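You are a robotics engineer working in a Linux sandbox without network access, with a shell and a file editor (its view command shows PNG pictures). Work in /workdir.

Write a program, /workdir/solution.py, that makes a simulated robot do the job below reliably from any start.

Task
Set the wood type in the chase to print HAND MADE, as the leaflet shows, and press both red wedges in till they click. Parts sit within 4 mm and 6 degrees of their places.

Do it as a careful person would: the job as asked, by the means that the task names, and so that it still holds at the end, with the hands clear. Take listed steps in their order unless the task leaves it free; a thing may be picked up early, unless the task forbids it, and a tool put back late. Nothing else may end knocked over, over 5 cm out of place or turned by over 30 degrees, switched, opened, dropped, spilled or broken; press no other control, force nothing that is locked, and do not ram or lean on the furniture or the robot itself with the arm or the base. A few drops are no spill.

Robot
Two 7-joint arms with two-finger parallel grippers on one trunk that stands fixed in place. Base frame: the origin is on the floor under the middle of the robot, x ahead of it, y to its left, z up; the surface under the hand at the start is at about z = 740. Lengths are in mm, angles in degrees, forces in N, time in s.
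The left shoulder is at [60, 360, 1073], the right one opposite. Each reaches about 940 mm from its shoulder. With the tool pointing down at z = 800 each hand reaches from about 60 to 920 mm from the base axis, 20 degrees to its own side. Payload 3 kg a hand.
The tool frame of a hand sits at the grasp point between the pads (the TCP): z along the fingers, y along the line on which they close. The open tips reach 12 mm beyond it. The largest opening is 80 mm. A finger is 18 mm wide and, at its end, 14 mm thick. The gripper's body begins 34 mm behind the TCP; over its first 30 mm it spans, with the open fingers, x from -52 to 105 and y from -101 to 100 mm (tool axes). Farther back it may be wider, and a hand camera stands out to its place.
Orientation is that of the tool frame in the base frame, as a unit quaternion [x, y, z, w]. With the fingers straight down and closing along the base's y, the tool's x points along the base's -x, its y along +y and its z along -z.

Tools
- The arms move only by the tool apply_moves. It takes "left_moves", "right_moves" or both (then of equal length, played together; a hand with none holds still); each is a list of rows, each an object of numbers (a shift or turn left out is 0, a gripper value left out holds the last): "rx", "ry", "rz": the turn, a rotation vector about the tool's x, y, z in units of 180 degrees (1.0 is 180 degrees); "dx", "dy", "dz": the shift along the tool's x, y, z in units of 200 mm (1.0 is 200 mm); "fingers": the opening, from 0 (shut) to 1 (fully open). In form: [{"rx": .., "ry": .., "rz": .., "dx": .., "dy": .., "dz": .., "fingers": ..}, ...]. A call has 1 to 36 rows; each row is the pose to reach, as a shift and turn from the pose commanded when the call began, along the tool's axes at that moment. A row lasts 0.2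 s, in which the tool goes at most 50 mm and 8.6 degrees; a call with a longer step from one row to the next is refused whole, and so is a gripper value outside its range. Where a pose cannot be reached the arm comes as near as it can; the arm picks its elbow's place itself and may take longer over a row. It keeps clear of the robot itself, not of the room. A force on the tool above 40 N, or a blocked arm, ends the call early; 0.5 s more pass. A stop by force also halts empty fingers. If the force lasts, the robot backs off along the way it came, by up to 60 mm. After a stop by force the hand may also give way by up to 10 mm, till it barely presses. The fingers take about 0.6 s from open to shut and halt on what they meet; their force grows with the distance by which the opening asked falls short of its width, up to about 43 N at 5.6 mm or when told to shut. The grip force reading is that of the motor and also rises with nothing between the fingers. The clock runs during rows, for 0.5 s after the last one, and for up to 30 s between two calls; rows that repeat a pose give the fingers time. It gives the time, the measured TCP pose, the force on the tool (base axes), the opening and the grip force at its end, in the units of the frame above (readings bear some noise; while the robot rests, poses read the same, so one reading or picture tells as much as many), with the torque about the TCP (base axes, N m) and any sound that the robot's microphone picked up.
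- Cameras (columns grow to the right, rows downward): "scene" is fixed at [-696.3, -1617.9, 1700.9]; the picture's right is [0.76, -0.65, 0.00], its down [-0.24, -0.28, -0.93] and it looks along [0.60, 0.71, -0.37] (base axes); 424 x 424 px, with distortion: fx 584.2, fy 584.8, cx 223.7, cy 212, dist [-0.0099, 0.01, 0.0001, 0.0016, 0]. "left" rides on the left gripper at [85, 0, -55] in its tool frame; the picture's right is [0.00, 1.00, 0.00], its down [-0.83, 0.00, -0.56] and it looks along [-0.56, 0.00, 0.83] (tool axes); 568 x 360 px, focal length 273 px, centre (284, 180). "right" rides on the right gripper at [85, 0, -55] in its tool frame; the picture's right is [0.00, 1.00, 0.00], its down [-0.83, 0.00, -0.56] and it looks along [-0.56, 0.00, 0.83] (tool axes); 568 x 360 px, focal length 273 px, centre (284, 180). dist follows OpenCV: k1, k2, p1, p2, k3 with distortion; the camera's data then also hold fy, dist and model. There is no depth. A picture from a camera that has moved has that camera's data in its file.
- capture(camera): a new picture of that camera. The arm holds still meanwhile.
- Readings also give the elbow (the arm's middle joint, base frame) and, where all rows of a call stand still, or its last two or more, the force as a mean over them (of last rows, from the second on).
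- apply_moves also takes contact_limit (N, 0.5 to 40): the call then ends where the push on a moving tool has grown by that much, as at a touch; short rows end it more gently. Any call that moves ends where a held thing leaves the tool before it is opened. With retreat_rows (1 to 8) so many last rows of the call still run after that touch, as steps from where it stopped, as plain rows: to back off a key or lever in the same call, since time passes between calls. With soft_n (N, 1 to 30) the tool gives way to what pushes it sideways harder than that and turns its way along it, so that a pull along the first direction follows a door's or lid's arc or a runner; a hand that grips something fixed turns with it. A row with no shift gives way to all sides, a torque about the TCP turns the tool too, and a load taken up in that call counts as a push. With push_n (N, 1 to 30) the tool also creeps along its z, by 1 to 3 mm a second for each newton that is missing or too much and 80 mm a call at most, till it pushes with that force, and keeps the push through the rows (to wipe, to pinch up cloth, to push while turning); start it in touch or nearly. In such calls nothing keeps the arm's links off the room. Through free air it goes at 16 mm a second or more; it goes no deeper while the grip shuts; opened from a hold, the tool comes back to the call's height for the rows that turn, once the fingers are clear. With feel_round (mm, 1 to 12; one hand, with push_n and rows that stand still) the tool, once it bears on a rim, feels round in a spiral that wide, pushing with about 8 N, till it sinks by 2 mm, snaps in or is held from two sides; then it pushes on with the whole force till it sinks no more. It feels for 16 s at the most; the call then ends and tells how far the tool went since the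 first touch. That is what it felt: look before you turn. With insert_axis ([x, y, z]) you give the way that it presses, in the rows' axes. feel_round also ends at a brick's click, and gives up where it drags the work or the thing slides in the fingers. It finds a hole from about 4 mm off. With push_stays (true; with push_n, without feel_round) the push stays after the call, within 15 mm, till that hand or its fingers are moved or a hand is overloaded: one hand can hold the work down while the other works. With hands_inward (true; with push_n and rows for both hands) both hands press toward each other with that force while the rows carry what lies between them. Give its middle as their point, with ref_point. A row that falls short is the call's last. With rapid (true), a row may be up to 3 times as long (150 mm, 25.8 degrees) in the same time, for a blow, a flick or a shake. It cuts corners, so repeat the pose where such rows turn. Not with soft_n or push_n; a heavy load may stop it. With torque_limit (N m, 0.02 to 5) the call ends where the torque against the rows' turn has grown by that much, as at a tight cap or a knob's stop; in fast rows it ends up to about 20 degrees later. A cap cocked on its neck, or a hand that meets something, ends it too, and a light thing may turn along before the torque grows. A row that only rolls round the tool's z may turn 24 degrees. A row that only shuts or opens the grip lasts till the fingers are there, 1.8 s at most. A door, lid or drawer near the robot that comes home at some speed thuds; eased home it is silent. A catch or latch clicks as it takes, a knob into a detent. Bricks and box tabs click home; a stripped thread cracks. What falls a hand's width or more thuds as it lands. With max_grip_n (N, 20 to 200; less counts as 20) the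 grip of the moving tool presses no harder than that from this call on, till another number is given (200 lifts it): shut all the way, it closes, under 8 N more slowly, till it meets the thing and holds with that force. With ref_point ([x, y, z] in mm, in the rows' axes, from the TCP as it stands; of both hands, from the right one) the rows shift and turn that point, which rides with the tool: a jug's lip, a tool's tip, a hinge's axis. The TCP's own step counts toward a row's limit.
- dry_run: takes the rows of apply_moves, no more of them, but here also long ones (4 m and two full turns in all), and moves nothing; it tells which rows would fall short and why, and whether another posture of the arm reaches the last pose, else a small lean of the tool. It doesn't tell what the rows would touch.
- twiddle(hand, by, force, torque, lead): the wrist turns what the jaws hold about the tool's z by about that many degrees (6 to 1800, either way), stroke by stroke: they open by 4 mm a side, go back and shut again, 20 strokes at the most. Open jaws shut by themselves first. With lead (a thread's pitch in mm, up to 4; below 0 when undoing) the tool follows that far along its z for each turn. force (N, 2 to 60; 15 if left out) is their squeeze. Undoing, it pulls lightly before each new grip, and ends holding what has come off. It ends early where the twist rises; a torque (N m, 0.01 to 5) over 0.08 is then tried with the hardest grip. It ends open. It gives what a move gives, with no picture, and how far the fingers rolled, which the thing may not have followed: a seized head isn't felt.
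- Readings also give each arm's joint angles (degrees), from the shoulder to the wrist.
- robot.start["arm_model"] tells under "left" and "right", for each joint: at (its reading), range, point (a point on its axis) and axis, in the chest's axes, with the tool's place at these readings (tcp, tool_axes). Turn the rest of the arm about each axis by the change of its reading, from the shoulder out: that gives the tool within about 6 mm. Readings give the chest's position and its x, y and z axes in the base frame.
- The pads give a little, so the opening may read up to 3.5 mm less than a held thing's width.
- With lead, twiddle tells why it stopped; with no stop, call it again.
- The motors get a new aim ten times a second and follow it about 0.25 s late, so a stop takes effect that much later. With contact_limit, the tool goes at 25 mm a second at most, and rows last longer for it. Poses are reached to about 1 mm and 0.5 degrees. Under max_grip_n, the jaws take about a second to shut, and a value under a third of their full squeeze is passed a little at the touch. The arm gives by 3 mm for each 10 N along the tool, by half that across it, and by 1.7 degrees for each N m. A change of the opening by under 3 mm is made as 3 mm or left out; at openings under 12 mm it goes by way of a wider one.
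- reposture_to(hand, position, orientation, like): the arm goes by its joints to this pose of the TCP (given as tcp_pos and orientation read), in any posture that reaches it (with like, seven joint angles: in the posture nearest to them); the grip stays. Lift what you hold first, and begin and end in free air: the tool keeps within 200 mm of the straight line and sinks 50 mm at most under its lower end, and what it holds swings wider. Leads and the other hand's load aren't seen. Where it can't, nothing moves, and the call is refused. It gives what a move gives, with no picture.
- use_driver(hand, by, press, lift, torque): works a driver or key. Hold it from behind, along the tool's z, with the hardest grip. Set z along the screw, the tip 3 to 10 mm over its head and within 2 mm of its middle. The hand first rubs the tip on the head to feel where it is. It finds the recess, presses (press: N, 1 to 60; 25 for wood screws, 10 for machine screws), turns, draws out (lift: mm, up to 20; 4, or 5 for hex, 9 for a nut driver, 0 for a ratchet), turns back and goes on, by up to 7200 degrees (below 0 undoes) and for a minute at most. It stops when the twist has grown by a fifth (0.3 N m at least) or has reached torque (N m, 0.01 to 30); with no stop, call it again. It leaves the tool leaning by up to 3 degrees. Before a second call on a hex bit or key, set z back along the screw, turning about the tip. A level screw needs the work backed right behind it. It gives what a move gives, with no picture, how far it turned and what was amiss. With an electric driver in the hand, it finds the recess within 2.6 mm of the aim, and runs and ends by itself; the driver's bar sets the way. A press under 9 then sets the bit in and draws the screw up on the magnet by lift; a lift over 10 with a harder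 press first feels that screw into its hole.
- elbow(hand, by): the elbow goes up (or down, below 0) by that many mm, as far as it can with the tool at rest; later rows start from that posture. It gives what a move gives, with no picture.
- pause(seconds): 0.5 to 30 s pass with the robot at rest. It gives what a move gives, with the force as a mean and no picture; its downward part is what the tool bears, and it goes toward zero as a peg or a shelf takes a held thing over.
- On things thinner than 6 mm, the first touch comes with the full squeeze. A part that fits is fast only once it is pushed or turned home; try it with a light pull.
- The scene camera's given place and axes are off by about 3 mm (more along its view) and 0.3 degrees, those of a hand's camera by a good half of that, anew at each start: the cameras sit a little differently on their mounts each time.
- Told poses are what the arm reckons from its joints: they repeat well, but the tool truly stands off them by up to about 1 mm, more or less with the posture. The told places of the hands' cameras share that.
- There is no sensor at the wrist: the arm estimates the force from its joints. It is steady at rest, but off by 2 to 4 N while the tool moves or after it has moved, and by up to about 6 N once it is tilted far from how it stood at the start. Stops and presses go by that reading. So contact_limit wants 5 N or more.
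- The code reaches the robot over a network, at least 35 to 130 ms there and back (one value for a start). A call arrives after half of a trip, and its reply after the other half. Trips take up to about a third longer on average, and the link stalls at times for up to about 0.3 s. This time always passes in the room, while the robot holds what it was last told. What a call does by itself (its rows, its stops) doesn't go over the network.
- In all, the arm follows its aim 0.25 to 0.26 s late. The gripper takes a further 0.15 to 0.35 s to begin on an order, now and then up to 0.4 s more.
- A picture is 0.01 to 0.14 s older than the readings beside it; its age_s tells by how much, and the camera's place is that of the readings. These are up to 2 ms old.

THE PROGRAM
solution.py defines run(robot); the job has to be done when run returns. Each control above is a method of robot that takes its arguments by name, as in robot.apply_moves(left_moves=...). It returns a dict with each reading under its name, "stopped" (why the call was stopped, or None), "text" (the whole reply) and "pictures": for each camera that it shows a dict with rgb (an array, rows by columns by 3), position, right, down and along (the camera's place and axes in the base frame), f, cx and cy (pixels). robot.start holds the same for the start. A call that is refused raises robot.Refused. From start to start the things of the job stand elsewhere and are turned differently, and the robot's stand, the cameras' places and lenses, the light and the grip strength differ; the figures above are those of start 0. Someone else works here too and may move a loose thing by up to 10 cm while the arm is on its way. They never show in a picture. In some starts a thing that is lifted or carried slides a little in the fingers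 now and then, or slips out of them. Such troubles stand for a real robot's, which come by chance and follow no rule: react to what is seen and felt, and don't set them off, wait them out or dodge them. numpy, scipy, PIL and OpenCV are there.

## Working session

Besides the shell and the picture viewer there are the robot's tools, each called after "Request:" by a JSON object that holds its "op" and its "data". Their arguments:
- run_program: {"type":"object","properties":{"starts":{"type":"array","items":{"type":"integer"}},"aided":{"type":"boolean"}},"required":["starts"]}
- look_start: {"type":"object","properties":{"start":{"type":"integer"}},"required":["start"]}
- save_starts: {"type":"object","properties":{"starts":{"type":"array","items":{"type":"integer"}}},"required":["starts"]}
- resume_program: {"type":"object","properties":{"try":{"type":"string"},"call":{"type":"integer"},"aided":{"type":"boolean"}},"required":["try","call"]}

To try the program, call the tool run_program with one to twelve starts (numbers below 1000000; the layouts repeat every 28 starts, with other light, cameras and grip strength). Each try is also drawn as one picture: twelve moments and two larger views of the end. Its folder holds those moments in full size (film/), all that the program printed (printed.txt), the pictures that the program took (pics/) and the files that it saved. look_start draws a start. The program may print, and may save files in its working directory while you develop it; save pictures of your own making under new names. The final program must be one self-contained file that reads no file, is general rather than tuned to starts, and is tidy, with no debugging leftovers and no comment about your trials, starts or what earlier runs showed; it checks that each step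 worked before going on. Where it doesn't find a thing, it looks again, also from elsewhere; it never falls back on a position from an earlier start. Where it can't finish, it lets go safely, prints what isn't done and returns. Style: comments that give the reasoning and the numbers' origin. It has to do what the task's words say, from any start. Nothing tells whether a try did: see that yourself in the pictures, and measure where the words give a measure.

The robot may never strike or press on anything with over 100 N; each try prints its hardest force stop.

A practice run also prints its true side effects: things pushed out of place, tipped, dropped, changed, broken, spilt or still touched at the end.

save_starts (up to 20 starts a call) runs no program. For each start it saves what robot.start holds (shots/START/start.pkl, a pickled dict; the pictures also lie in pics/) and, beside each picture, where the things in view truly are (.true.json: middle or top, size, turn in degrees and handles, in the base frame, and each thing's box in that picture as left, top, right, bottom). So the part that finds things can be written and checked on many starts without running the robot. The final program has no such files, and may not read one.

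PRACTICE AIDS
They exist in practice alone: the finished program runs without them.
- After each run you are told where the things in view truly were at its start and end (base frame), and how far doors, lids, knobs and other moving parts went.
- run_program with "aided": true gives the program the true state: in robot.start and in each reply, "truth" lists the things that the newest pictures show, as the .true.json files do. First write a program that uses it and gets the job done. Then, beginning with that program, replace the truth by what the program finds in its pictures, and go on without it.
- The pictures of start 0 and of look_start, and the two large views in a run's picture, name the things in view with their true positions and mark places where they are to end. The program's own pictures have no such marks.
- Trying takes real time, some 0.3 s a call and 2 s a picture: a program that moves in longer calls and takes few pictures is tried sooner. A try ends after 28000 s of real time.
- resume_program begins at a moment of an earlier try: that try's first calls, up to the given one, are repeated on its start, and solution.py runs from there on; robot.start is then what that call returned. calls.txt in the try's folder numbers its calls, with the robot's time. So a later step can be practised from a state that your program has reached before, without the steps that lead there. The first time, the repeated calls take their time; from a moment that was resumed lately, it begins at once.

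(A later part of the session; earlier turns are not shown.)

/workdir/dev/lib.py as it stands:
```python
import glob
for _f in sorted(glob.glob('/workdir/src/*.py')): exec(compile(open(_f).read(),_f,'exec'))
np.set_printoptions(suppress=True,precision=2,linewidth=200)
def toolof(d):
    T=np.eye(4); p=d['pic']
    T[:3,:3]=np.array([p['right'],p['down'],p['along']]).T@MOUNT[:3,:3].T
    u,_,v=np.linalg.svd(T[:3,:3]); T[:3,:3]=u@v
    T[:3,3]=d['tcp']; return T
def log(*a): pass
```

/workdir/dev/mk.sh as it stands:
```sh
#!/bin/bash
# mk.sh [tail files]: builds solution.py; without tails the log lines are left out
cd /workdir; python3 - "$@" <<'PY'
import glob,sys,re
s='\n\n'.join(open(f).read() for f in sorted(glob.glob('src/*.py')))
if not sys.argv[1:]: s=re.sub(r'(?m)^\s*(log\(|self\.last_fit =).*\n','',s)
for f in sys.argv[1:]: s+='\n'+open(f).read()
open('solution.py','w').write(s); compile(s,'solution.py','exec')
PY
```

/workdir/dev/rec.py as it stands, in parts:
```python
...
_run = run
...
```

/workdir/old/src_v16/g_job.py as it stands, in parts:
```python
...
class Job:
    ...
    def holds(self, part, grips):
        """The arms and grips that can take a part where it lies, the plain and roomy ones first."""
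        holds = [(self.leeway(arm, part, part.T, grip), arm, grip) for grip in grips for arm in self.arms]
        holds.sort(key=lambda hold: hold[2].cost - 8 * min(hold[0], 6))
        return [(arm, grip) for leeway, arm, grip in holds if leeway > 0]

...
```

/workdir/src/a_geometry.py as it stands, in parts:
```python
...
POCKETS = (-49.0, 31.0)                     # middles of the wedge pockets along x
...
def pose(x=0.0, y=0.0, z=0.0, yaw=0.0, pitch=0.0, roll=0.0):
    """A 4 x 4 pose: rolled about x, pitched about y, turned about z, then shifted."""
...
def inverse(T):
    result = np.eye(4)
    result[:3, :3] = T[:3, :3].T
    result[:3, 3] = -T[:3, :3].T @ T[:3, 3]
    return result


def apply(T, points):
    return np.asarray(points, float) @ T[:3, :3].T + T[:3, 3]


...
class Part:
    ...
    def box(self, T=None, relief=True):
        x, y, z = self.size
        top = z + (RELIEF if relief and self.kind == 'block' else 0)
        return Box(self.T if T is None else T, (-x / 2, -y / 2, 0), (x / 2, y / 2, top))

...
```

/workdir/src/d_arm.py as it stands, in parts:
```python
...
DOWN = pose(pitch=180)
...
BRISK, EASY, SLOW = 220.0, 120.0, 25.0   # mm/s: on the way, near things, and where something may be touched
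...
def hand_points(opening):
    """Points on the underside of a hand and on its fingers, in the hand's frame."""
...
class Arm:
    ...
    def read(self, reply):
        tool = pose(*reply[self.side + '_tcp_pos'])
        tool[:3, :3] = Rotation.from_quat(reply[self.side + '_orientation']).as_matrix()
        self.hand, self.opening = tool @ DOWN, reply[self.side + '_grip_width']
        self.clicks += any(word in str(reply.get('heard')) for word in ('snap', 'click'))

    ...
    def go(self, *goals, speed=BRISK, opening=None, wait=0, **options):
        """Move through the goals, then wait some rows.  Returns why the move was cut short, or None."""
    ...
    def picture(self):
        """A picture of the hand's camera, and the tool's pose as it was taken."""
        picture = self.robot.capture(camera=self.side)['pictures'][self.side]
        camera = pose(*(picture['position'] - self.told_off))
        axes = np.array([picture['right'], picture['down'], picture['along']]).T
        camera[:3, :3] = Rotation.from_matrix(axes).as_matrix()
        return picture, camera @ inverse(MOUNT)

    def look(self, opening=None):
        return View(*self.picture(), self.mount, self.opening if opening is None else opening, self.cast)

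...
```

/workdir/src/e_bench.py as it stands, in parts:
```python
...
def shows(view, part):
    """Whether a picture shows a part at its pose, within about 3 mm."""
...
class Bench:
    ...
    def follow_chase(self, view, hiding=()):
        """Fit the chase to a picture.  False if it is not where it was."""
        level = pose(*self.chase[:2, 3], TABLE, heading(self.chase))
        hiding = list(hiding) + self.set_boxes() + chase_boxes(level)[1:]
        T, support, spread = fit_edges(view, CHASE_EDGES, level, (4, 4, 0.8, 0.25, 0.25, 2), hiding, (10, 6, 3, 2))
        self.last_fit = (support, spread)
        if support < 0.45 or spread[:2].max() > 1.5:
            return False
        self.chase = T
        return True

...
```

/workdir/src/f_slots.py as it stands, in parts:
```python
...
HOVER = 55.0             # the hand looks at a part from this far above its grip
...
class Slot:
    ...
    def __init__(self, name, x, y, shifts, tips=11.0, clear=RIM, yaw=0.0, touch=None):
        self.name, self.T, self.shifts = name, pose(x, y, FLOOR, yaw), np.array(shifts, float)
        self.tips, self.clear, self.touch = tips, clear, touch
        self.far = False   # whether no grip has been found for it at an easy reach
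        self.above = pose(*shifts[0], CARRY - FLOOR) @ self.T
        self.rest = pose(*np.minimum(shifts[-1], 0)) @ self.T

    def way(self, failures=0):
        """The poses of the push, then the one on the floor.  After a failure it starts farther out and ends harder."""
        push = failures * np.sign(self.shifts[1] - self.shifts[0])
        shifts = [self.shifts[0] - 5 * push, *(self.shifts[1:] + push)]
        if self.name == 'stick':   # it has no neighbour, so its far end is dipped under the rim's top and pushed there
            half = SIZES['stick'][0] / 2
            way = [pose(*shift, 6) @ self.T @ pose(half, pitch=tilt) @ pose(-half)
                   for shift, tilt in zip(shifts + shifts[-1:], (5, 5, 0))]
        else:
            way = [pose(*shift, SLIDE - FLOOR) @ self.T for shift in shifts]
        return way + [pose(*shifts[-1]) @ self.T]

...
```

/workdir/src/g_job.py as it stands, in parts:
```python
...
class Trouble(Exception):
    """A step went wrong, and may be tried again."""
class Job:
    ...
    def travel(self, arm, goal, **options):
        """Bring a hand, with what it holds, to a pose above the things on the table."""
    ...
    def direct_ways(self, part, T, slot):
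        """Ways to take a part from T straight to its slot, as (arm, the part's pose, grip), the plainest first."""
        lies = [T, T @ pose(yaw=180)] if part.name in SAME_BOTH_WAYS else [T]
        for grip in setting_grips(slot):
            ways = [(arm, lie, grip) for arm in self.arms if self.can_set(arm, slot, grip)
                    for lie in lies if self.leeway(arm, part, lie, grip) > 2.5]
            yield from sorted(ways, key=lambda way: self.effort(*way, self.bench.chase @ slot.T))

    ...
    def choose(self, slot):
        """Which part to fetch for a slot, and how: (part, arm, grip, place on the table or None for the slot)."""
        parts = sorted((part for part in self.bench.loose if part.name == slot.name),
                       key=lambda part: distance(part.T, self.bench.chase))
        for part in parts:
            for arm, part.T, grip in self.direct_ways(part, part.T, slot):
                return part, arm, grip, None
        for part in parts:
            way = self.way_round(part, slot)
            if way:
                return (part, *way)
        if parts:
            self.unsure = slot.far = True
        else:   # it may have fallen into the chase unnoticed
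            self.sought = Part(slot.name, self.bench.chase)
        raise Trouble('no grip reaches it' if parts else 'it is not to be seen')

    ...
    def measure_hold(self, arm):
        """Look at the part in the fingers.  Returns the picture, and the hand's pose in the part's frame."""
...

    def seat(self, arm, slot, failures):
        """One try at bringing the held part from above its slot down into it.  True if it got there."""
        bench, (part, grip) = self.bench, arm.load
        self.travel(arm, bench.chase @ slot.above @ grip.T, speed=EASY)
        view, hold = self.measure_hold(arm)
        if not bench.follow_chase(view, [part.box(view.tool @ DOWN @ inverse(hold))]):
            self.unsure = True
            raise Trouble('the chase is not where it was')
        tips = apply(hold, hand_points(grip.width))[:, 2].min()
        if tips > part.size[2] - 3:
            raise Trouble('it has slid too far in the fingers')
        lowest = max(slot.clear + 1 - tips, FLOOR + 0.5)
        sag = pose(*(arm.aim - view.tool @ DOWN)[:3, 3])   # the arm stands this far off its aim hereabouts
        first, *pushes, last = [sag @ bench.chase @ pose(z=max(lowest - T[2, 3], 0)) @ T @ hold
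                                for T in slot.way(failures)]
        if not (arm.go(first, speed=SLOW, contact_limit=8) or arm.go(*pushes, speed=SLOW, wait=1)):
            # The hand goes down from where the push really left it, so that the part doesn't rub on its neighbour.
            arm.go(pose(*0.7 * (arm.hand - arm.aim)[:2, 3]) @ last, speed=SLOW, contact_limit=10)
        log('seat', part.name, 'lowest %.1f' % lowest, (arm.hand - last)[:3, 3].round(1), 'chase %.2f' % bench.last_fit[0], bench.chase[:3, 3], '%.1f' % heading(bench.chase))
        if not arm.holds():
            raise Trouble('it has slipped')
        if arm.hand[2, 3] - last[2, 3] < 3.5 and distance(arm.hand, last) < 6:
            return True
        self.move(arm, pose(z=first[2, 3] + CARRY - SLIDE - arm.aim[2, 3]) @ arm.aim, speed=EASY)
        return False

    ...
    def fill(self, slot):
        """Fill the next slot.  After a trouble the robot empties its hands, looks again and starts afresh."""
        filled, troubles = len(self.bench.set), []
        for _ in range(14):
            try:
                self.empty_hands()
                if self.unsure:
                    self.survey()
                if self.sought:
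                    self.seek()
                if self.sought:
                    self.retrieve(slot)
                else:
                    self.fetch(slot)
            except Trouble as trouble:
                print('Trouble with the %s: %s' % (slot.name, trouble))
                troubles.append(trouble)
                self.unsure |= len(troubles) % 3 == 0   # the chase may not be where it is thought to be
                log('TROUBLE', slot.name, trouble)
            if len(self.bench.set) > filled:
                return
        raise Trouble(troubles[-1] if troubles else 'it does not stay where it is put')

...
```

View /workdir/dev/m1.png

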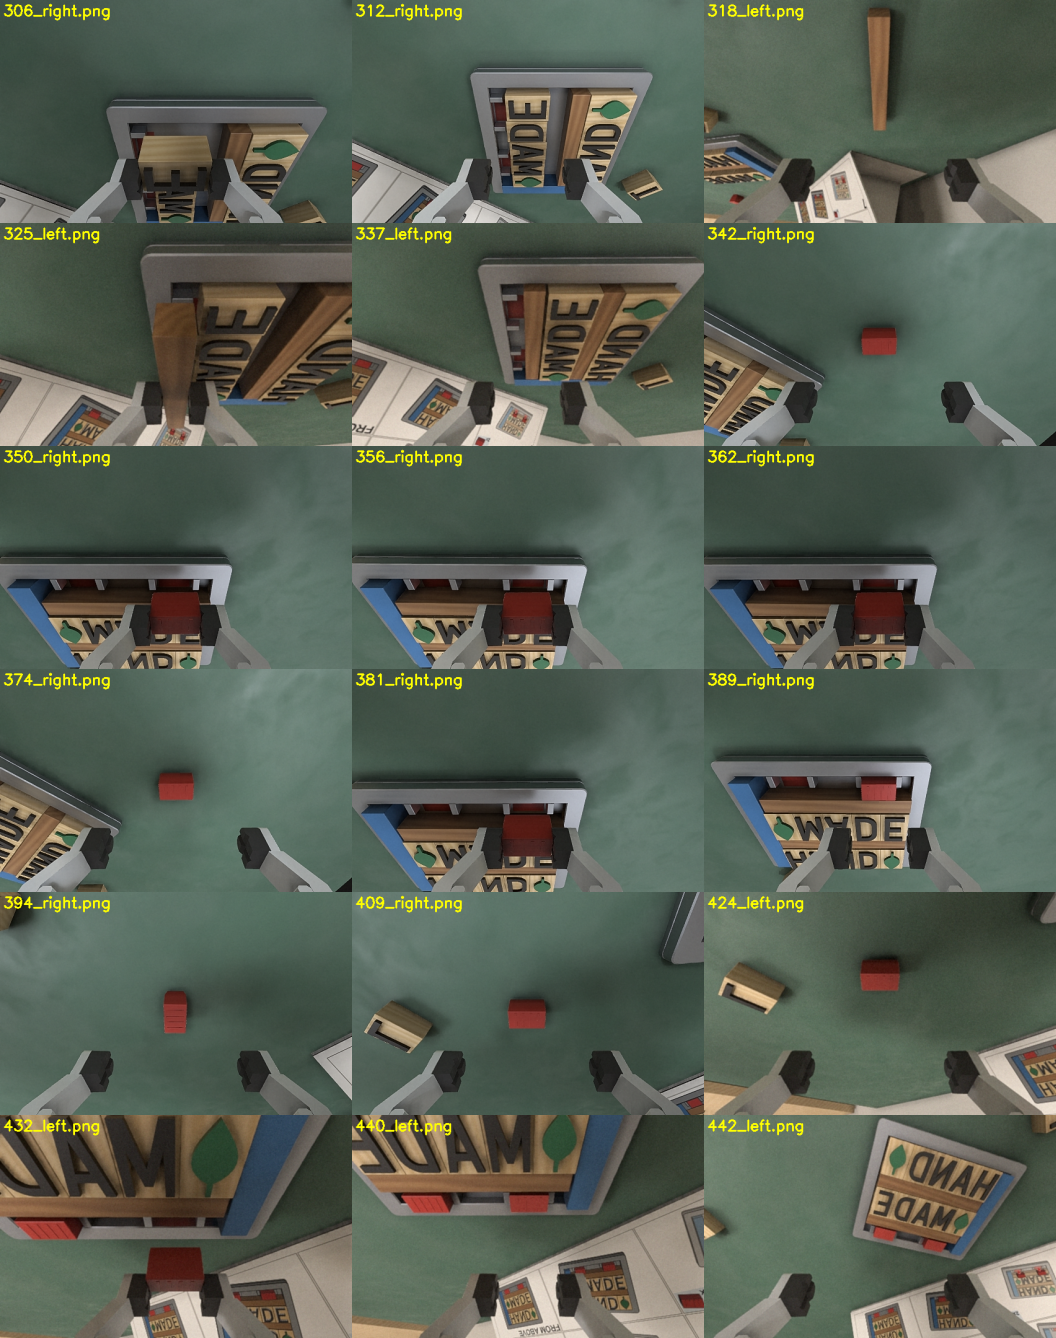

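```bash
cd /workdir; python3 - <<'E'
p='src/g_job.py'; s=open(p).read()
old=s[s.index('    def seat(self, arm, slot, failures):'):s.index('        tips = apply(hold, hand_points(grip.width))')]
new='''    def hover(self, arm, slot, height=0.0):
        """Bring the held part over its slot and look.  Returns the picture, the hold and whether the chase fitted."""
        bench, (part, grip) = self.bench, arm.load
        self.travel(arm, pose(z=height) @ bench.chase @ slot.above @ grip.T, speed=EASY)
        view, hold = self.measure_hold(arm)
        return view, hold, bench.follow_chase(view, [part.box(view.tool @ DOWN @ inverse(hold))])

    def seat(self, arm, slot, failures):
        """One try at bringing the held part from above its slot down into it.  True if it got there."""
        bench, (part, grip) = self.bench, arm.load
        view, hold, fitted = self.hover(arm, slot)
        if not fitted:   # from so near, the part and the type may hide too much of the rim
            if not self.hover(arm, slot, HOVER)[2]:
                self.unsure = True
                raise Trouble('the chase is not where it was')
            view, hold, _ = self.hover(arm, slot)
'''
s=s.replace(old,new); open(p,'w').write(s)
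p='src/e_bench.py'; s=open(p).read()
s=s.replace('"""Fit the chase to a picture.  False if it is not where it was."""','"""Fit the chase to a picture.  False if it is not where it was, or if too little of it shows."""')
open(p,'w').write(s)
E
cat dev/rec.py; sed -n 312,332p runs/027_start705999/calls.txt | cut -c1-200; ls dev/*.py | xargs grep -l "log.txt"
```

```text
# ======================= development only: recorder =======================
import pickle, traceback, time
np.set_printoptions(suppress=True, precision=2, linewidth=200)
LOGF = None
def log(*a):
    print(*a, file=LOGF, flush=True)
class Rec:
    def __init__(s, robot):
        s.r, s.start, s.Refused, s.calls, s.truth = robot, robot.start, robot.Refused, [], robot.start.get('truth', [])
    def __getattr__(s, name):
        def call(**k):
            o = getattr(s.r, name)(**k)
            s.calls.append((name, k, {a: b for a, b in o.items()}))
            if name == 'capture':
                s.truth = o.get('truth') or []
                ch = [t for t in s.truth if 'chase' in t['name']]
                if ch:
                    C = pose(*ch[0]['centre'][:2], TABLE, ch[0]['yaw']); ins = [(t, apply(inverse(C), t['centre'])) for t in s.truth]
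                    log('   #%d pic' % len(s.calls), ch[0]['centre'][:2], ch[0]['yaw'], '; '.join('%s %.0f,%.0f,%.0f y%.0f' % (t['name'].replace('letter ', '').replace(' block', '').split()[-1], *p, wrap(t['yaw'] - ch[0]['yaw'], 180)) for t, p in ins if abs(p[0]) < 95 and abs(p[1]) < 81 and t is not ch[0]))
                else: log('   #%d pic' % len(s.calls))
            if name == 'reposture_to':
                h = k['hand']; log('   #%d t%.0f %s swing' % (len(s.calls), o['t'], h[0]), o[h + '_tcp_pos'], 'j', [round(j) for j in o[h + '_joint angles']], o['stopped'] or '')
            if name == 'apply_moves':
                h = 'left' if 'left_moves' in k else 'right'
                extra = {a: b for a, b in o.items() if a not in s.start and a != 'truth' and 'joints allow' not in a and 'mean force' not in a and 'stopped in' not in a}
                log('   #%d t%.0f %s n%d' % (len(s.calls), o['t'], h[0], len(k[h + '_moves'])), o[h + '_tcp_pos'], 'F', o[h + '_ft_force'], 'w', o[h + '_grip_width'], 'j', [round(j) for j in o[h + '_joint angles']], (o['stopped'] or '')[:90], extra or '')
            return o
        return call
_run = run
def run(robot):
    global LOGF, REC
    LOGF = open('log.txt', 'w'); REC = Rec(robot)
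    try:
        globals().get('trial', _run)(REC)
    except Exception:
        log(traceback.format_exc()); print(traceback.format_exc()[-80:])
    pickle.dump(({a: b for a, b in robot.start.items()}, REC.calls), open('rec.pkl', 'wb'))
312 496.6 s apply_moves
313 497.5 s apply_moves
314 497.6 s capture
315 499.1 s apply_moves
316 500.6 s apply_moves
317 501.9 s apply_moves
318 502.6 s apply_moves
319 503.6 s apply_moves
320 503.7 s capture
321 505.4 s apply_moves
322 507.1 s apply_moves
323 508.4 s apply_moves
324 509.1 s apply_moves
325 509.9 s apply_moves
326 512.5 s apply_moves
327 515.4 s apply_moves
328 516.9 s apply_moves
329 518.1 s apply_moves
330 519.5 s apply_moves
331 519.6 s capture
332 521.3 s apply_moves
dev/rec.py
dev/st2.py
dev/x12.py
```

```bash
cd /workdir; dev/mk.sh dev/rec.py && echo built
```

```text
built
```

Request:
{"op": "run_program", "data": {"starts": [486915,705999]}}

```text
start 486915: the program ran to its end; ended at 554 s after 343 calls; force stops 0; side effects: none; picture: runs/028_start486915/film.png
truly, at the start (base frame, mm): iron chase middle [687.0, -27.0, 747.0], turned 89.0 degrees; letter h block middle [660.0, 172.0, 752.0], turned -60.0 degrees; letter a block middle [709.0, -204.0, 752.0], turned 115.0 degrees; letter n block middle [540.0, -6.0, 752.0], turned 47.0 degrees; letter d block middle [495.0, -183.0, 752.0], turned 9.0 degrees; leaf block middle [658.0, 229.0, 752.0], turned 89.0 degrees; leaf block middle [567.0, 162.0, 752.0], turned -154.0 degrees; letter m block middle [848.0, 68.0, 752.0], turned 37.0 degrees; letter a block middle [452.0, 276.0, 752.0], turned -38.0 degrees; letter d block middle [830.0, -268.0, 752.0], turned -149.0 degrees; letter e block middle [789.0, 125.0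, 752.0], turned -169.0 degrees; spacing bar middle [887.0, 416.0, 749.0], turned -18.0 degrees; spacing bar middle [700.0, 355.0, 749.0], turned -112.0 degrees; side stick middle [837.0, -84.0, 749.0], turned 54.0 degrees; locking wedge middle [745.0, -292.0, 750.0], turned 161.0 degrees; locking wedge middle [553.0, -112.0, 750.0], turned 4.0 degrees
truly, at the end (base frame, mm): iron chase middle [686.0, -26.0, 747.0], turned 90.0 degrees; letter h block middle [641.0, 21.0, 757.0], turned -90.0 degrees; letter a block middle [641.0, -7.0, 757.0], turned 90.0 degrees; letter n block middle [640.0, -35.0, 757.0], turned 90.0 degrees; letter d block middle [640.0, -63.0, 757.0], turned 90.0 degrees; leaf block middle [697.0, 21.0, 757.0], turned 90.0 degrees; leaf block middle [640.0, -91.0, 757.0], turned 90.0 degrees; letter m block middle [697.0, -7.0, 757.0], turned 90.0 degrees; letter a block middle [696.0, -35.0, 757.0], turned 90.0 degrees; letter d block middle [696.0, -63.0, 757.0], turned 90.0 degrees; letter e block middle [696.0, -91.0, 757.0], turned 90.0 degrees; spacing bar middle [725.0, -36.0, 754.0], turned -91.0 degrees; spacing bar middle [668.0, -35.0, 754.0], turned -90.0 degrees; side stick middle [686.0, 45.0, 754.0], turned 0.0 degrees; locking wedge middle [743.0, 4.0, 756.0], turned -91.0 degrees; locking wedge middle [743.0, -76.0, 756.0], turned 90.0 degrees
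Trouble with the M: it is no longer where it was
Both wedges have clicked. All is in place.

start 705999: the program ran to its end; ended at 552 s after 354 calls; force stops 0; side effects: none; picture: runs/028_start705999/film.png
truly, at the start (base frame, mm): iron chase middle [720.0, 12.0, 747.0], turned 46.0 degrees; letter a block middle [521.0, -8.0, 752.0], turned -113.0 degrees; letter n block middle [470.0, -79.0, 752.0], turned 66.0 degrees; letter d block middle [588.0, -151.0, 752.0], turned -94.0 degrees; leaf block middle [595.0, 189.0, 752.0], turned -91.0 degrees; leaf block middle [861.0, -325.0, 752.0], turned -45.0 degrees; letter m block middle [606.0, -413.0, 752.0], turned 173.0 degrees; letter a block middle [777.0, 221.0, 752.0], turned -10.0 degrees; letter d block middle [684.0, -173.0, 752.0], turned -18.0 degrees; letter e block middle [458.0, 110.0, 752.0], turned 9.0 degrees; spacing bar middle [609.0, 302.0, 749.0], turned -61.0 degrees; spacing bar middle [839.0, 346.0, 749.0], turned -54.0 degrees; side stick middle [803.0, -237.0, 749.0], turned 176.0 degrees; locking wedge middle [535.0, -60.0, 750.0], turned -179.0 degrees; locking wedge middle [744.0, -286.0, 750.0], turned -49.0 degrees; letter t block middle [675.0, 165.0, 752.0], turned -88.0 degrees
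truly, at the end (base frame, mm): iron chase middle [720.0, 13.0, 747.0], turned 47.0 degrees; letter h block middle [719.0, 80.0, 757.0], turned -133.0 degrees; letter a block middle [700.0, 59.0, 757.0], turned 47.0 degrees; letter n block middle [680.0, 39.0, 757.0], turned -133.0 degrees; letter d block middle [702.0, -20.0, 757.0], turned 47.0 degrees; leaf block middle [642.0, -2.0, 757.0], turned 47.0 degrees; leaf block middle [760.0, 41.0, 757.0], turned 47.0 degrees; letter m block middle [741.0, 21.0, 757.0], turned 47.0 degrees; letter a block middle [721.0, 0.0, 757.0], turned 47.0 degrees; letter d block middle [661.0, 18.0, 757.0], turned 47.0 degrees; letter e block middle [683.0, -41.0, 757.0], turned 47.0 degrees; spacing bar middle [701.0, 19.0, 754.0], turned 47.0 degrees; spacing bar middle [741.0, -19.0, 754.0], turned 47.0 degrees; side stick middle [768.0, 65.0, 754.0], turned 137.0 degrees; locking wedge middle [728.0, -61.0, 756.0], turned -133.0 degrees; locking wedge middle [782.0, -3.0, 756.0], turned 47.0 degrees
Trouble with the D: it is no longer where it was
Both wedges have clicked. All is in place.
```

```bash
cd /workdir; awk '/^== bar/{n++} n==2' runs/028_start486915/log.txt | head -34 | cut -c1-170; echo; awk '/^== wedge/{n++} n==1' runs/028_start705999/log.txt | head -22 | cut -c1-200; echo; grep -h "^seat wedge" runs/02[0-8]_*/log.txt 2>/dev/null | head -60| cut -c1-70; ls runs/*/log.txt | cut -c6-8 | sort | uniq -c | tr '\n' ' '
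```

```text
== bar left [888.35 416.8 ] cost 38 None
   #279 t450 l n7 [488.6, 65.8, 849.7] F [0.2, 0.4, 0.1] w 45.3 j [21, 17, 13, 134, -8, 29, -50]  
   #280 t452 l swing [578.8, 395.1, 849.9] j [10, 18, -14, 133, 8, 30, -28] 
   #281 t456 l n9 [887.9, 417.2, 833.5] F [-1.1, -0.7, -1.3] w 80.0 j [-2, 65, -6, 55, 14, 47, -29]  
   #282 pic
   #283 t458 l n2 [888.0, 417.1, 833.7] F [-1.1, -0.6, -1.2] w 29.4 j [-2, 65, -6, 55, 14, 47, -29]  
   #284 t459 l n4 [888.2, 416.6, 780.8] F [-0.8, 0.1, 0.3] w 29.4 j [-2, 72, -5, 50, 14, 45, -29]  
   #285 t460 l n3 [888.2, 416.1, 766.3] F [-1.1, 0.6, 1.2] w 29.4 j [-2, 74, -5, 48, 14, 45, -29]  
   #286 t462 l n3 [888.2, 415.9, 766.3] F [-1.2, 0.9, 0.7] w 15.2 j [-2, 74, -5, 48, 14, 45, -30]  
   #287 t463 l n2 [887.4, 416.1, 801.6] F [-0.1, 0.9, 0.1] w 15.2 j [-2, 69, -5, 53, 14, 45, -30]  
   #288 t468 l n21 [750.6, -41.7, 803.1] F [-0.5, 0.7, 0.0] w 15.2 j [20, 65, 13, 59, 2, 50, -66]  
   #289 pic
hold bar [ 0.44  0.01  0.7  -0.02  0.22  0.  ] 0.95 [750.8  -40.98 777.21]
   #290 t470 l n5 [751.0, -41.6, 783.0] F [0.1, -0.2, 1.0] w 15.2 j [20, 68, 13, 57, 2, 50, -67]  
   #291 t472 l n8 [725.6, -36.0, 782.7] F [0.0, -4.6, 0.3] w 15.2 j [19, 61, 14, 70, 2, 44, -67]  
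   #292 t473 l n1 [725.5, -36.2, 782.7] F [1.5, -2.5, 0.6] w 15.2 j [19, 61, 14, 70, 2, 44, -67]  
seat bar lowest 17.2 [-1.6 -3.  -0.5] chase 0.94 [687.53 -26.69 739.95] 89.5
   #293 t475 l n3 [725.9, -35.0, 782.7] F [1.3, -0.4, 0.7] w 21.1 j [19, 61, 14, 70, 2, 44, -67]  
   #294 t476 l n4 [725.7, -35.0, 865.3] F [-1.5, -0.9, -0.2] w 21.1 j [20, 52, 13, 73, 4, 49, -66]  
   #295 t478 l n4 [731.7, -76.9, 812.5] F [-2.3, -0.2, 1.9] w 0.0 j [24, 64, 12, 59, 3, 51, -64]  
   #296 t479 l n3 [731.6, -76.5, 792.7] F [-0.8, 0.5, 1.9] w 0.0 j [24, 66, 12, 58, 3, 49, -64]  
   #297 t480 l n4 [732.3, -76.7, 778.5] F [-1.9, 1.6, 5.7] w 0.0 j [24, 68, 12, 57, 3, 49, -64]  
bar height 0.6217877350676417
   #298 t482 l n3 [732.1, -76.6, 835.4] F [-1.6, 0.9, 0.4] w 0.0 j [23, 62, 13, 60, 3, 52, -63]  
   #299 t483 l n3 [731.9, -76.8, 835.9] F [-1.4, 1.0, 0.4] w 40.0 j [23, 62, 13, 60, 3, 52, -63]  
   #300 pic
shows bar 96 1.00
== wedge right [ 553.54 -112.24] cost 16 None
   #301 t486 l n7 [495.5, 76.7, 850.2] F [-0.1, 0.0, 1.0] w 40.0 j [24, 17, 9, 134, -5, 30, -54]  
   #302 t489 l swing [339.5, 440.1, 1100.1] j [-15, -50, 0, 157, 0, 73, -16] 
   #303 t492 r swing [526.2, -129.6, 850.3] j [11, 18, 15, 134, -9, 30, -61] 
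   #304 t493 r n2 [553.5, -116.6, 819.3] F [-0.8, -2.2, -0.6] w 80.0 j [14, 25, 12, 127, -10, 29, -60]  
   #305 pic
   #306 t495 r n2 [553.5, -116.5, 819.3] F [-0.8, -2.2, -0.7] w 44.0 j [14, 25, 12, 127, -10, 29, -60]  

== wedge right [535.49 -60.57] cost 16 None
   #292 t457 l n6 [497.0, 79.0, 850.3] F [1.6, -0.6, -0.7] w 40.2 j [55, 18, -21, 133, 13, 30, 70]  
   #293 t459 l swing [339.7, 440.1, 1099.9] j [-15, -50, -1, 157, 0, 73, -16] 
   #294 t462 r swing [501.8, -85.5, 850.2] j [18, 18, 13, 134, -8, 30, -53] 
   #295 t463 r n3 [535.2, -64.7, 819.0] F [0.2, -0.5, 0.1] w 80.0 j [20, 26, 12, 125, -11, 30, -51]  
   #296 pic
   #297 t465 r n2 [535.2, -64.9, 819.2] F [0.6, -0.2, 0.6] w 44.1 j [20, 26, 12, 125, -11, 29, -51]  
   #298 t466 r n3 [535.8, -63.4, 780.6] F [-0.5, 0.7, 0.8] w 44.1 j [22, 32, 9, 123, -11, 26, -51]  
   #299 t468 r n4 [536.2, -63.3, 764.5] F [1.6, 0.3, 2.5] w 44.1 j [23, 34, 8, 122, -12, 24, -50]  
   #300 t469 r n3 [536.2, -63.3, 764.7] F [1.7, 0.4, 2.7] w 28.9 j [23, 34, 8, 123, -12, 24, -50]  
   #301 t470 r n2 [535.2, -63.7, 800.4] F [1.3, 0.4, 0.0] w 28.9 j [21, 29, 10, 124, -10, 28, -51]  
   #302 t473 r n10 [735.8, -71.4, 801.0] F [-1.3, 1.0, 0.3] w 28.9 j [10, 55, 17, 77, -18, 50, -104]  
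   #303 pic
hold wedge [ 0.01  0.06 -0.65 -0.12 -0.    0.  ] 1.00 [732.76 -68.36 775.8 ]
   #304 t474 r n4 [737.2, -70.8, 782.4] F [0.6, 0.7, 1.3] w 28.9 j [10, 57, 17, 76, -19, 50, -104]  
   #305 t476 r n4 [729.7, -63.7, 782.3] F [2.0, 0.4, 0.6] w 28.9 j [11, 56, 17, 78, -19, 49, -104]  
   #306 t477 r n3 [729.5, -63.9, 770.9] F [1.7, 1.2, 3.2] w 28.9 j [11, 58, 17, 77, -19, 48, -104]  
seat wedge lowest 5.5 [-0.1 -0.4  0.2] chase 0.91 [719.98  12.49 740.  ] 46.8
   #307 t478 r n6 [729.8, -63.6, 770.5] F [-7.6, -3.3, 21.1] w 28.9 j [11, 58, 17, 76, -19, 48, -104]  
   #308 t480 r n6 [729.6, -63.8, 769.6] F [-12.8, -5.9, 31.4] w 28.9 j [11, 58, 17, 76, -19, 48, -104]  {'heard': 'snap'}
   #309 t482 r n3 [729.5, -63.9, 769.6] F [2.2, 1.5, 1.4] w 35.1 j [11, 58, 17, 77, -19, 48, -104]  
   #310 t484 r n3 [729.5, -63.9, 823.8] F [1.7, -0.5, -0.8] w 35.1 j [10, 52, 18, 79, -18, 52, -104]  

seat wedge lowest 5.5 [-0.1  0.2 -0. ] chase 0.57 [550.86 -67.69 740.2
seat wedge lowest 5.5 [0.3 0.1 1. ] chase 0.78 [550.74 -66.85 740.18] 
seat wedge lowest 5.5 [0.1 0.1 0.8] chase 0.87 [592.77  37.67 740.09] 
seat wedge lowest 5.5 [-0.2 -0.   0.4] chase 0.80 [592.78  37.93 739.9
seat wedge lowest 5.5 [-0.2  0.1  7.3] chase 0.68 [687.8  -27.34 740.8
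seat wedge lowest 5.5 [ 0.6 -0.5  2. ] chase 0.69 [687.97 -27.41 740.6
seat wedge lowest 5.5 [0.4 0.4 0.5] chase 0.80 [687.98 -26.18 740.26] 
seat wedge lowest 5.5 [ 0.1 -0.2  0.1] chase 0.71 [607.05  18.25 740.3
seat wedge lowest 5.5 [ 0.3 -0.3 -0.2] chase 0.89 [607.51  18.18 740.0
seat wedge lowest 5.5 [ 0.9 -0.6  8.8] chase 0.92 [737.45  86.03 739.9
seat wedge lowest 5.5 [-1.   1.6  0.1] chase 0.75 [737.15  86.78 740.0
seat wedge lowest 5.5 [ 1.1 -0.2  0.3] chase 1.00 [736.73  86.27 739.9
seat wedge lowest 5.5 [0.4 0.  0.1] chase 0.68 [468.25  25.51 740.26] 
seat wedge lowest 5.5 [0.2 0.1 8.5] chase 0.78 [468.67  25.07 740.31] 
seat wedge lowest 5.5 [-0.7  0.4  0.8] chase 0.72 [468.71  25.11 740.1
seat wedge lowest 5.5 [ 0.2 -0.9  0.4] chase 0.93 [620.33 -53.52 739.7
seat wedge lowest 5.5 [0.6 0.2 9.3] chase 0.84 [619.72 -55.29 740.38] 
seat wedge lowest 5.5 [0.4 0.5 8.8] chase 0.88 [621.39 -54.75 740.76] 
seat wedge lowest 5.5 [-1.2 -1.2  0.4] chase 0.85 [621.19 -54.87 740.7
seat wedge lowest 5.5 [-0.2  0.2  0.4] chase 0.71 [687.24 -26.96 739.9
seat wedge lowest 5.5 [-0.   0.5  0.7] chase 0.69 [687.72 -26.94 740.3
seat wedge lowest 5.5 [-0.1 -0.4  0.2] chase 0.91 [719.98  12.49 740. 
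seat wedge lowest 5.5 [ 0.2 -0.6  8.4] chase 0.71 [719.97  12.68 739.8
seat wedge lowest 5.5 [ 1.  -0.5  0.9] chase 0.63 [720.17  12.64 739.7
      1 006       1 008       1 009       1 010       1 011       2 012       1 013       6 014       4 015       6 016       4 017       4 018       4 019       4 020       4 021       2 028 
```

```bash
cd /workdir/dev; cat > y2.py <<'E'
from lib import *
import re,sys
num=lambda s:[float(x) for x in re.findall(r'-?\d+\.?\d*',s)]
for f in sorted(sum((glob.glob('/workdir/runs/%s_*/log.txt'%b) for b in sys.argv[1:]),[])):
    L=open(f).read().split('\n'); out=[]
    for i,l in enumerate(L):
        if l.startswith('seat wedge') and 'chase' in l:
            h=max(j for j in range(i) if L[j].startswith('hold wedge'))
            tcp=lambda j:np.array(num(re.search(r'\[(.*?)\]',L[j]).group(1)))
            T=np.array(num(re.findall(r'\[(.*?)\]',L[h])[-1])); p0=tcp(h-2)
            b=re.findall(r'\[(.*?)\]',l); C=pose(*num(b[1]),float(l.split()[-1])); dz=num(b[0])[2]
            xs=[apply(inverse(C),T+tcp(j)-p0) for j in range(h+1,i)]
            px=min(POCKETS,key=lambda p:abs(p-xs[-1][0]))
            out.append('%s%s%s x %s y %.1f s%s'%('FAIL' if dz>3.5 else 'ok  ',' ',L[i-1].split()[2],' '.join('%5.1f'%(x[0]-px) for x in xs),xs[-1][1],re.search(r'chase (\S+)',l).group(1)))
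    if out: print(f.split('/')[3][:3]+f.split('/')[3][9:],' | '.join(out))
E
python3 y2.py 014 015 016 017 018 019 020 021 028
```

```text
0140 ok   r x  -0.1  -0.1   0.0 y -54.3 s0.74 | ok   r x   0.2   0.5   0.5 y -54.7 s0.79
0142 ok   r x   0.2   0.6   0.2 y -54.5 s0.83 | ok   l x  -0.2   0.1   0.2 y -55.9 s0.94
0143 ok   r x   0.6  -0.0  -0.1 y -54.8 s0.74 | ok   r x  -0.2  -0.1   0.3 y -55.1 s0.82
0149 ok   l x  -0.1  -0.4  -0.6 y -55.6 s0.83 | ok   r x   0.7   0.2   0.3 y -55.5 s0.88
0150 ok   r x   1.0   0.7   0.6 y -54.1 s0.76 | ok   r x   0.1  -0.1  -0.5 y -54.6 s0.76
01512 ok   r x   0.0   0.0  -0.2 y -55.4 s0.62 | FAIL r x   0.4   0.6   0.6 y -55.1 s0.84 | FAIL r x   0.8   0.1   0.5 y -54.1 s0.81 | ok   r x  -0.0   0.1   0.1 y -54.1 s0.82
0156 ok   l x  -0.2  -0.4  -0.3 y -54.0 s0.91 | ok   r x  -0.1  -0.3  -0.3 y -54.4 s0.87
01710 ok   l x   0.3   0.0  -0.5 y -55.2 s0.87 | ok   r x   0.6  -0.2  -0.4 y -54.5 s0.84
01719 FAIL l x   0.7   0.3   0.6 y -55.2 s0.60 | ok   l x  -0.1  -0.3  -0.6 y -54.8 s0.58 | ok   l x  -0.5  -0.3   0.0 y -54.7 s0.79 | ok   l x  -0.2  -0.1   0.1 y -54.7 s0.69
01813 ok   l x   0.1   0.3  -0.4 y -55.9 s0.70 | ok   r x  -1.0  -0.7  -0.4 y -55.0 s0.72
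01818 ok   l x   0.2   0.3   0.4 y -55.1 s0.87 | ok   r x  -0.4   0.0  -0.3 y -54.6 s0.92
01926 ok   l x  -0.4  -0.3   0.0 y -56.1 s0.84 | ok   r x  -0.3   0.1   0.1 y -56.2 s0.96
0197 FAIL r x   0.0   0.2   0.8 y -55.2 s0.75 | ok   r x   0.4   0.1   0.0 y -54.4 s0.81 | ok   l x   0.5  -0.2   0.3 y -56.6 s0.69
0198 ok   r x   0.1   0.6   0.6 y -54.5 s0.77 | ok   l x  -0.5  -0.4  -0.3 y -55.2 s0.69
02012 ok   r x  -0.3  -0.4  -0.4 y -54.9 s0.57 | ok   r x  -0.1   0.1   0.1 y -54.8 s0.78
02021 ok   l x   0.2   0.2   0.2 y -55.1 s0.87 | ok   l x  -0.1  -0.4  -0.1 y -55.3 s0.80
02023 FAIL r x   0.4  -0.5  -0.1 y -54.6 s0.68 | ok   r x   0.4   0.1  -0.2 y -54.8 s0.69 | ok   l x   0.5   0.2   0.2 y -55.9 s0.80
02114 ok   r x  -0.3  -0.1  -0.1 y -55.2 s0.71 | ok   r x   0.7   0.7   0.4 y -54.8 s0.89
02116 FAIL l x  -1.1  -0.6  -1.4 y -54.5 s0.92 | ok   l x   0.9   0.6   0.4 y -55.0 s0.75 | ok   l x   0.1  -0.1  -0.2 y -54.9 s1.00
02125 ok   l x  -0.2  -0.2  -0.0 y -54.4 s0.68 | FAIL l x   0.9   0.4   0.5 y -55.4 s0.78 | ok   l x   0.6   0.2   0.2 y -54.2 s0.72
0216 ok   l x  -0.6  -0.5  -0.0 y -56.0 s0.93 | FAIL l x   0.1   0.3   0.3 y -53.9 s0.84 | FAIL r x  -0.5   0.3  -0.8 y -54.5 s0.88 | ok   r x  -0.3  -0.1   0.3 y -54.5 s0.85
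028486915 ok   r x   0.1  -0.5   0.1 y -54.6 s0.71 | ok   r x  -0.5  -0.2   0.3 y -55.2 s0.69
028705999 ok   r x   0.2   0.2  -0.0 y -54.9 s0.91 | FAIL l x  -0.8  -1.0  -0.9 y -55.9 s0.71 | ok   l x   0.0  -0.4  -0.3 y -55.2 s0.63
```

```bash
cd /workdir; python3 - <<'E'
def sub(p,a,b):
    s=open(p).read(); assert s.count(a)==1,(p,a); open(p,'w').write(s.replace(a,b))
sub('src/f_slots.py','''        self.far = False   # whether no grip has been found for it at an easy reach
''','''        self.far = False   # whether no grip has been found for it at an easy reach
        self.misses = 0    # how often a part stayed in the fingers, but could not be brought in
        self.pushed = self.shifts[-1] != self.shifts[0]   # whether the push runs along x, and along y
''')
sub('src/f_slots.py','''        """The poses of the push, then the one on the floor.  After a failure it starts farther out and ends harder."""
        push = failures * np.sign(self.shifts[1] - self.shifts[0])
        shifts = [self.shifts[0] - 5 * push, *(self.shifts[1:] + push)]
''','''        """The poses of the push, then the one on the floor.  After a failure it starts farther out and ends harder.

        A wedge has only 1 mm to spare between its lugs, so after two misses the aim goes to either side in turn.
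        """
        push = failures * np.sign(self.shifts[1] - self.shifts[0])
        shifts = self.shifts + (0, 0, 1, -1)[self.misses % 4] * ~self.pushed
        shifts = [shifts[0] - 5 * push, *(shifts[1:] + push)]
''')
sub('src/g_job.py','''            for arm, part.T, grip in self.direct_ways(part, part.T, slot):
                return part, arm, grip, None
''','''            ways = list(itertools.islice(self.direct_ways(part, part.T, slot), slot.misses // 2 + 1))
            if ways:   # a way that has failed twice makes room for the next
                arm, part.T, grip = ways[-1]
                return part, arm, grip, None
''')
sub('src/g_job.py','''            arm.go(pose(*0.7 * (arm.hand - arm.aim)[:2, 3]) @ last, speed=SLOW, contact_limit=10)
''','''            axes = bench.chase[:2, :2][:, slot.pushed]
            arm.go(pose(*0.7 * axes @ axes.T @ (arm.hand - arm.aim)[:2, 3]) @ last, speed=SLOW, contact_limit=10)
''')
sub('src/g_job.py','''                troubles.append(trouble)
''','''                troubles.append(trouble)
                slot.misses += any(arm.load and arm.holds() for arm in self.arms)
''')
E
cat > dev/inj1.py <<'E'

# test: the near look never fits the chase; the wedges are aimed 1.7 mm off; some slots fail several times
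_hover = Job.hover
def hover(self, arm, slot, height=0.0):
    old = self.bench.chase
    view, hold, ok = _hover(self, arm, slot, height)
    log('hover', slot.name, height, ok, 'support %.2f' % self.bench.last_fit[0], self.bench.last_fit[1][:2], self.bench.chase[:3, 3])
    if not height:
        self.bench.chase = old
        return view, hold, False
    return view, hold, ok
Job.hover = hover
def trial(robot):
    _steps = leaflet_steps
    def steps():
        S = _steps()
        for s, b in zip(S[-2:], (1.5, -1.5)):
            s.shifts[:, 0] += b
        for i, s in enumerate(S[:-2]):
            s.misses = (2, 3, 6, 7, 10, 4)[i % 6]
        return S
    globals()['leaflet_steps'] = steps
    _run(robot)
E
dev/mk.sh dev/rec.py dev/inj1.py; awk 'length>120' src/*.py | grep -v "log(" ; sed -n '/def way(/,/return way/p' src/f_slots.py
```

```text
    def way(self, failures=0):
        """The poses of the push, then the one on the floor.  After a failure it starts farther out and ends harder.

        A wedge has only 1 mm to spare between its lugs, so after two misses the aim goes to either side in turn.
        """
        push = failures * np.sign(self.shifts[1] - self.shifts[0])
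        shifts = self.shifts + (0, 0, 1, -1)[self.misses % 4] * ~self.pushed
        shifts = [shifts[0] - 5 * push, *(shifts[1:] + push)]
        if self.name == 'stick':   # it has no neighbour, so its far end is dipped under the rim's top and pushed there
            half = SIZES['stick'][0] / 2
            way = [pose(*shift, 6) @ self.T @ pose(half, pitch=tilt) @ pose(-half)
                   for shift, tilt in zip(shifts + shifts[-1:], (5, 5, 0))]
        else:
            way = [pose(*shift, SLIDE - FLOOR) @ self.T for shift in shifts]
        return way + [pose(*shifts[-1]) @ self.T]
```

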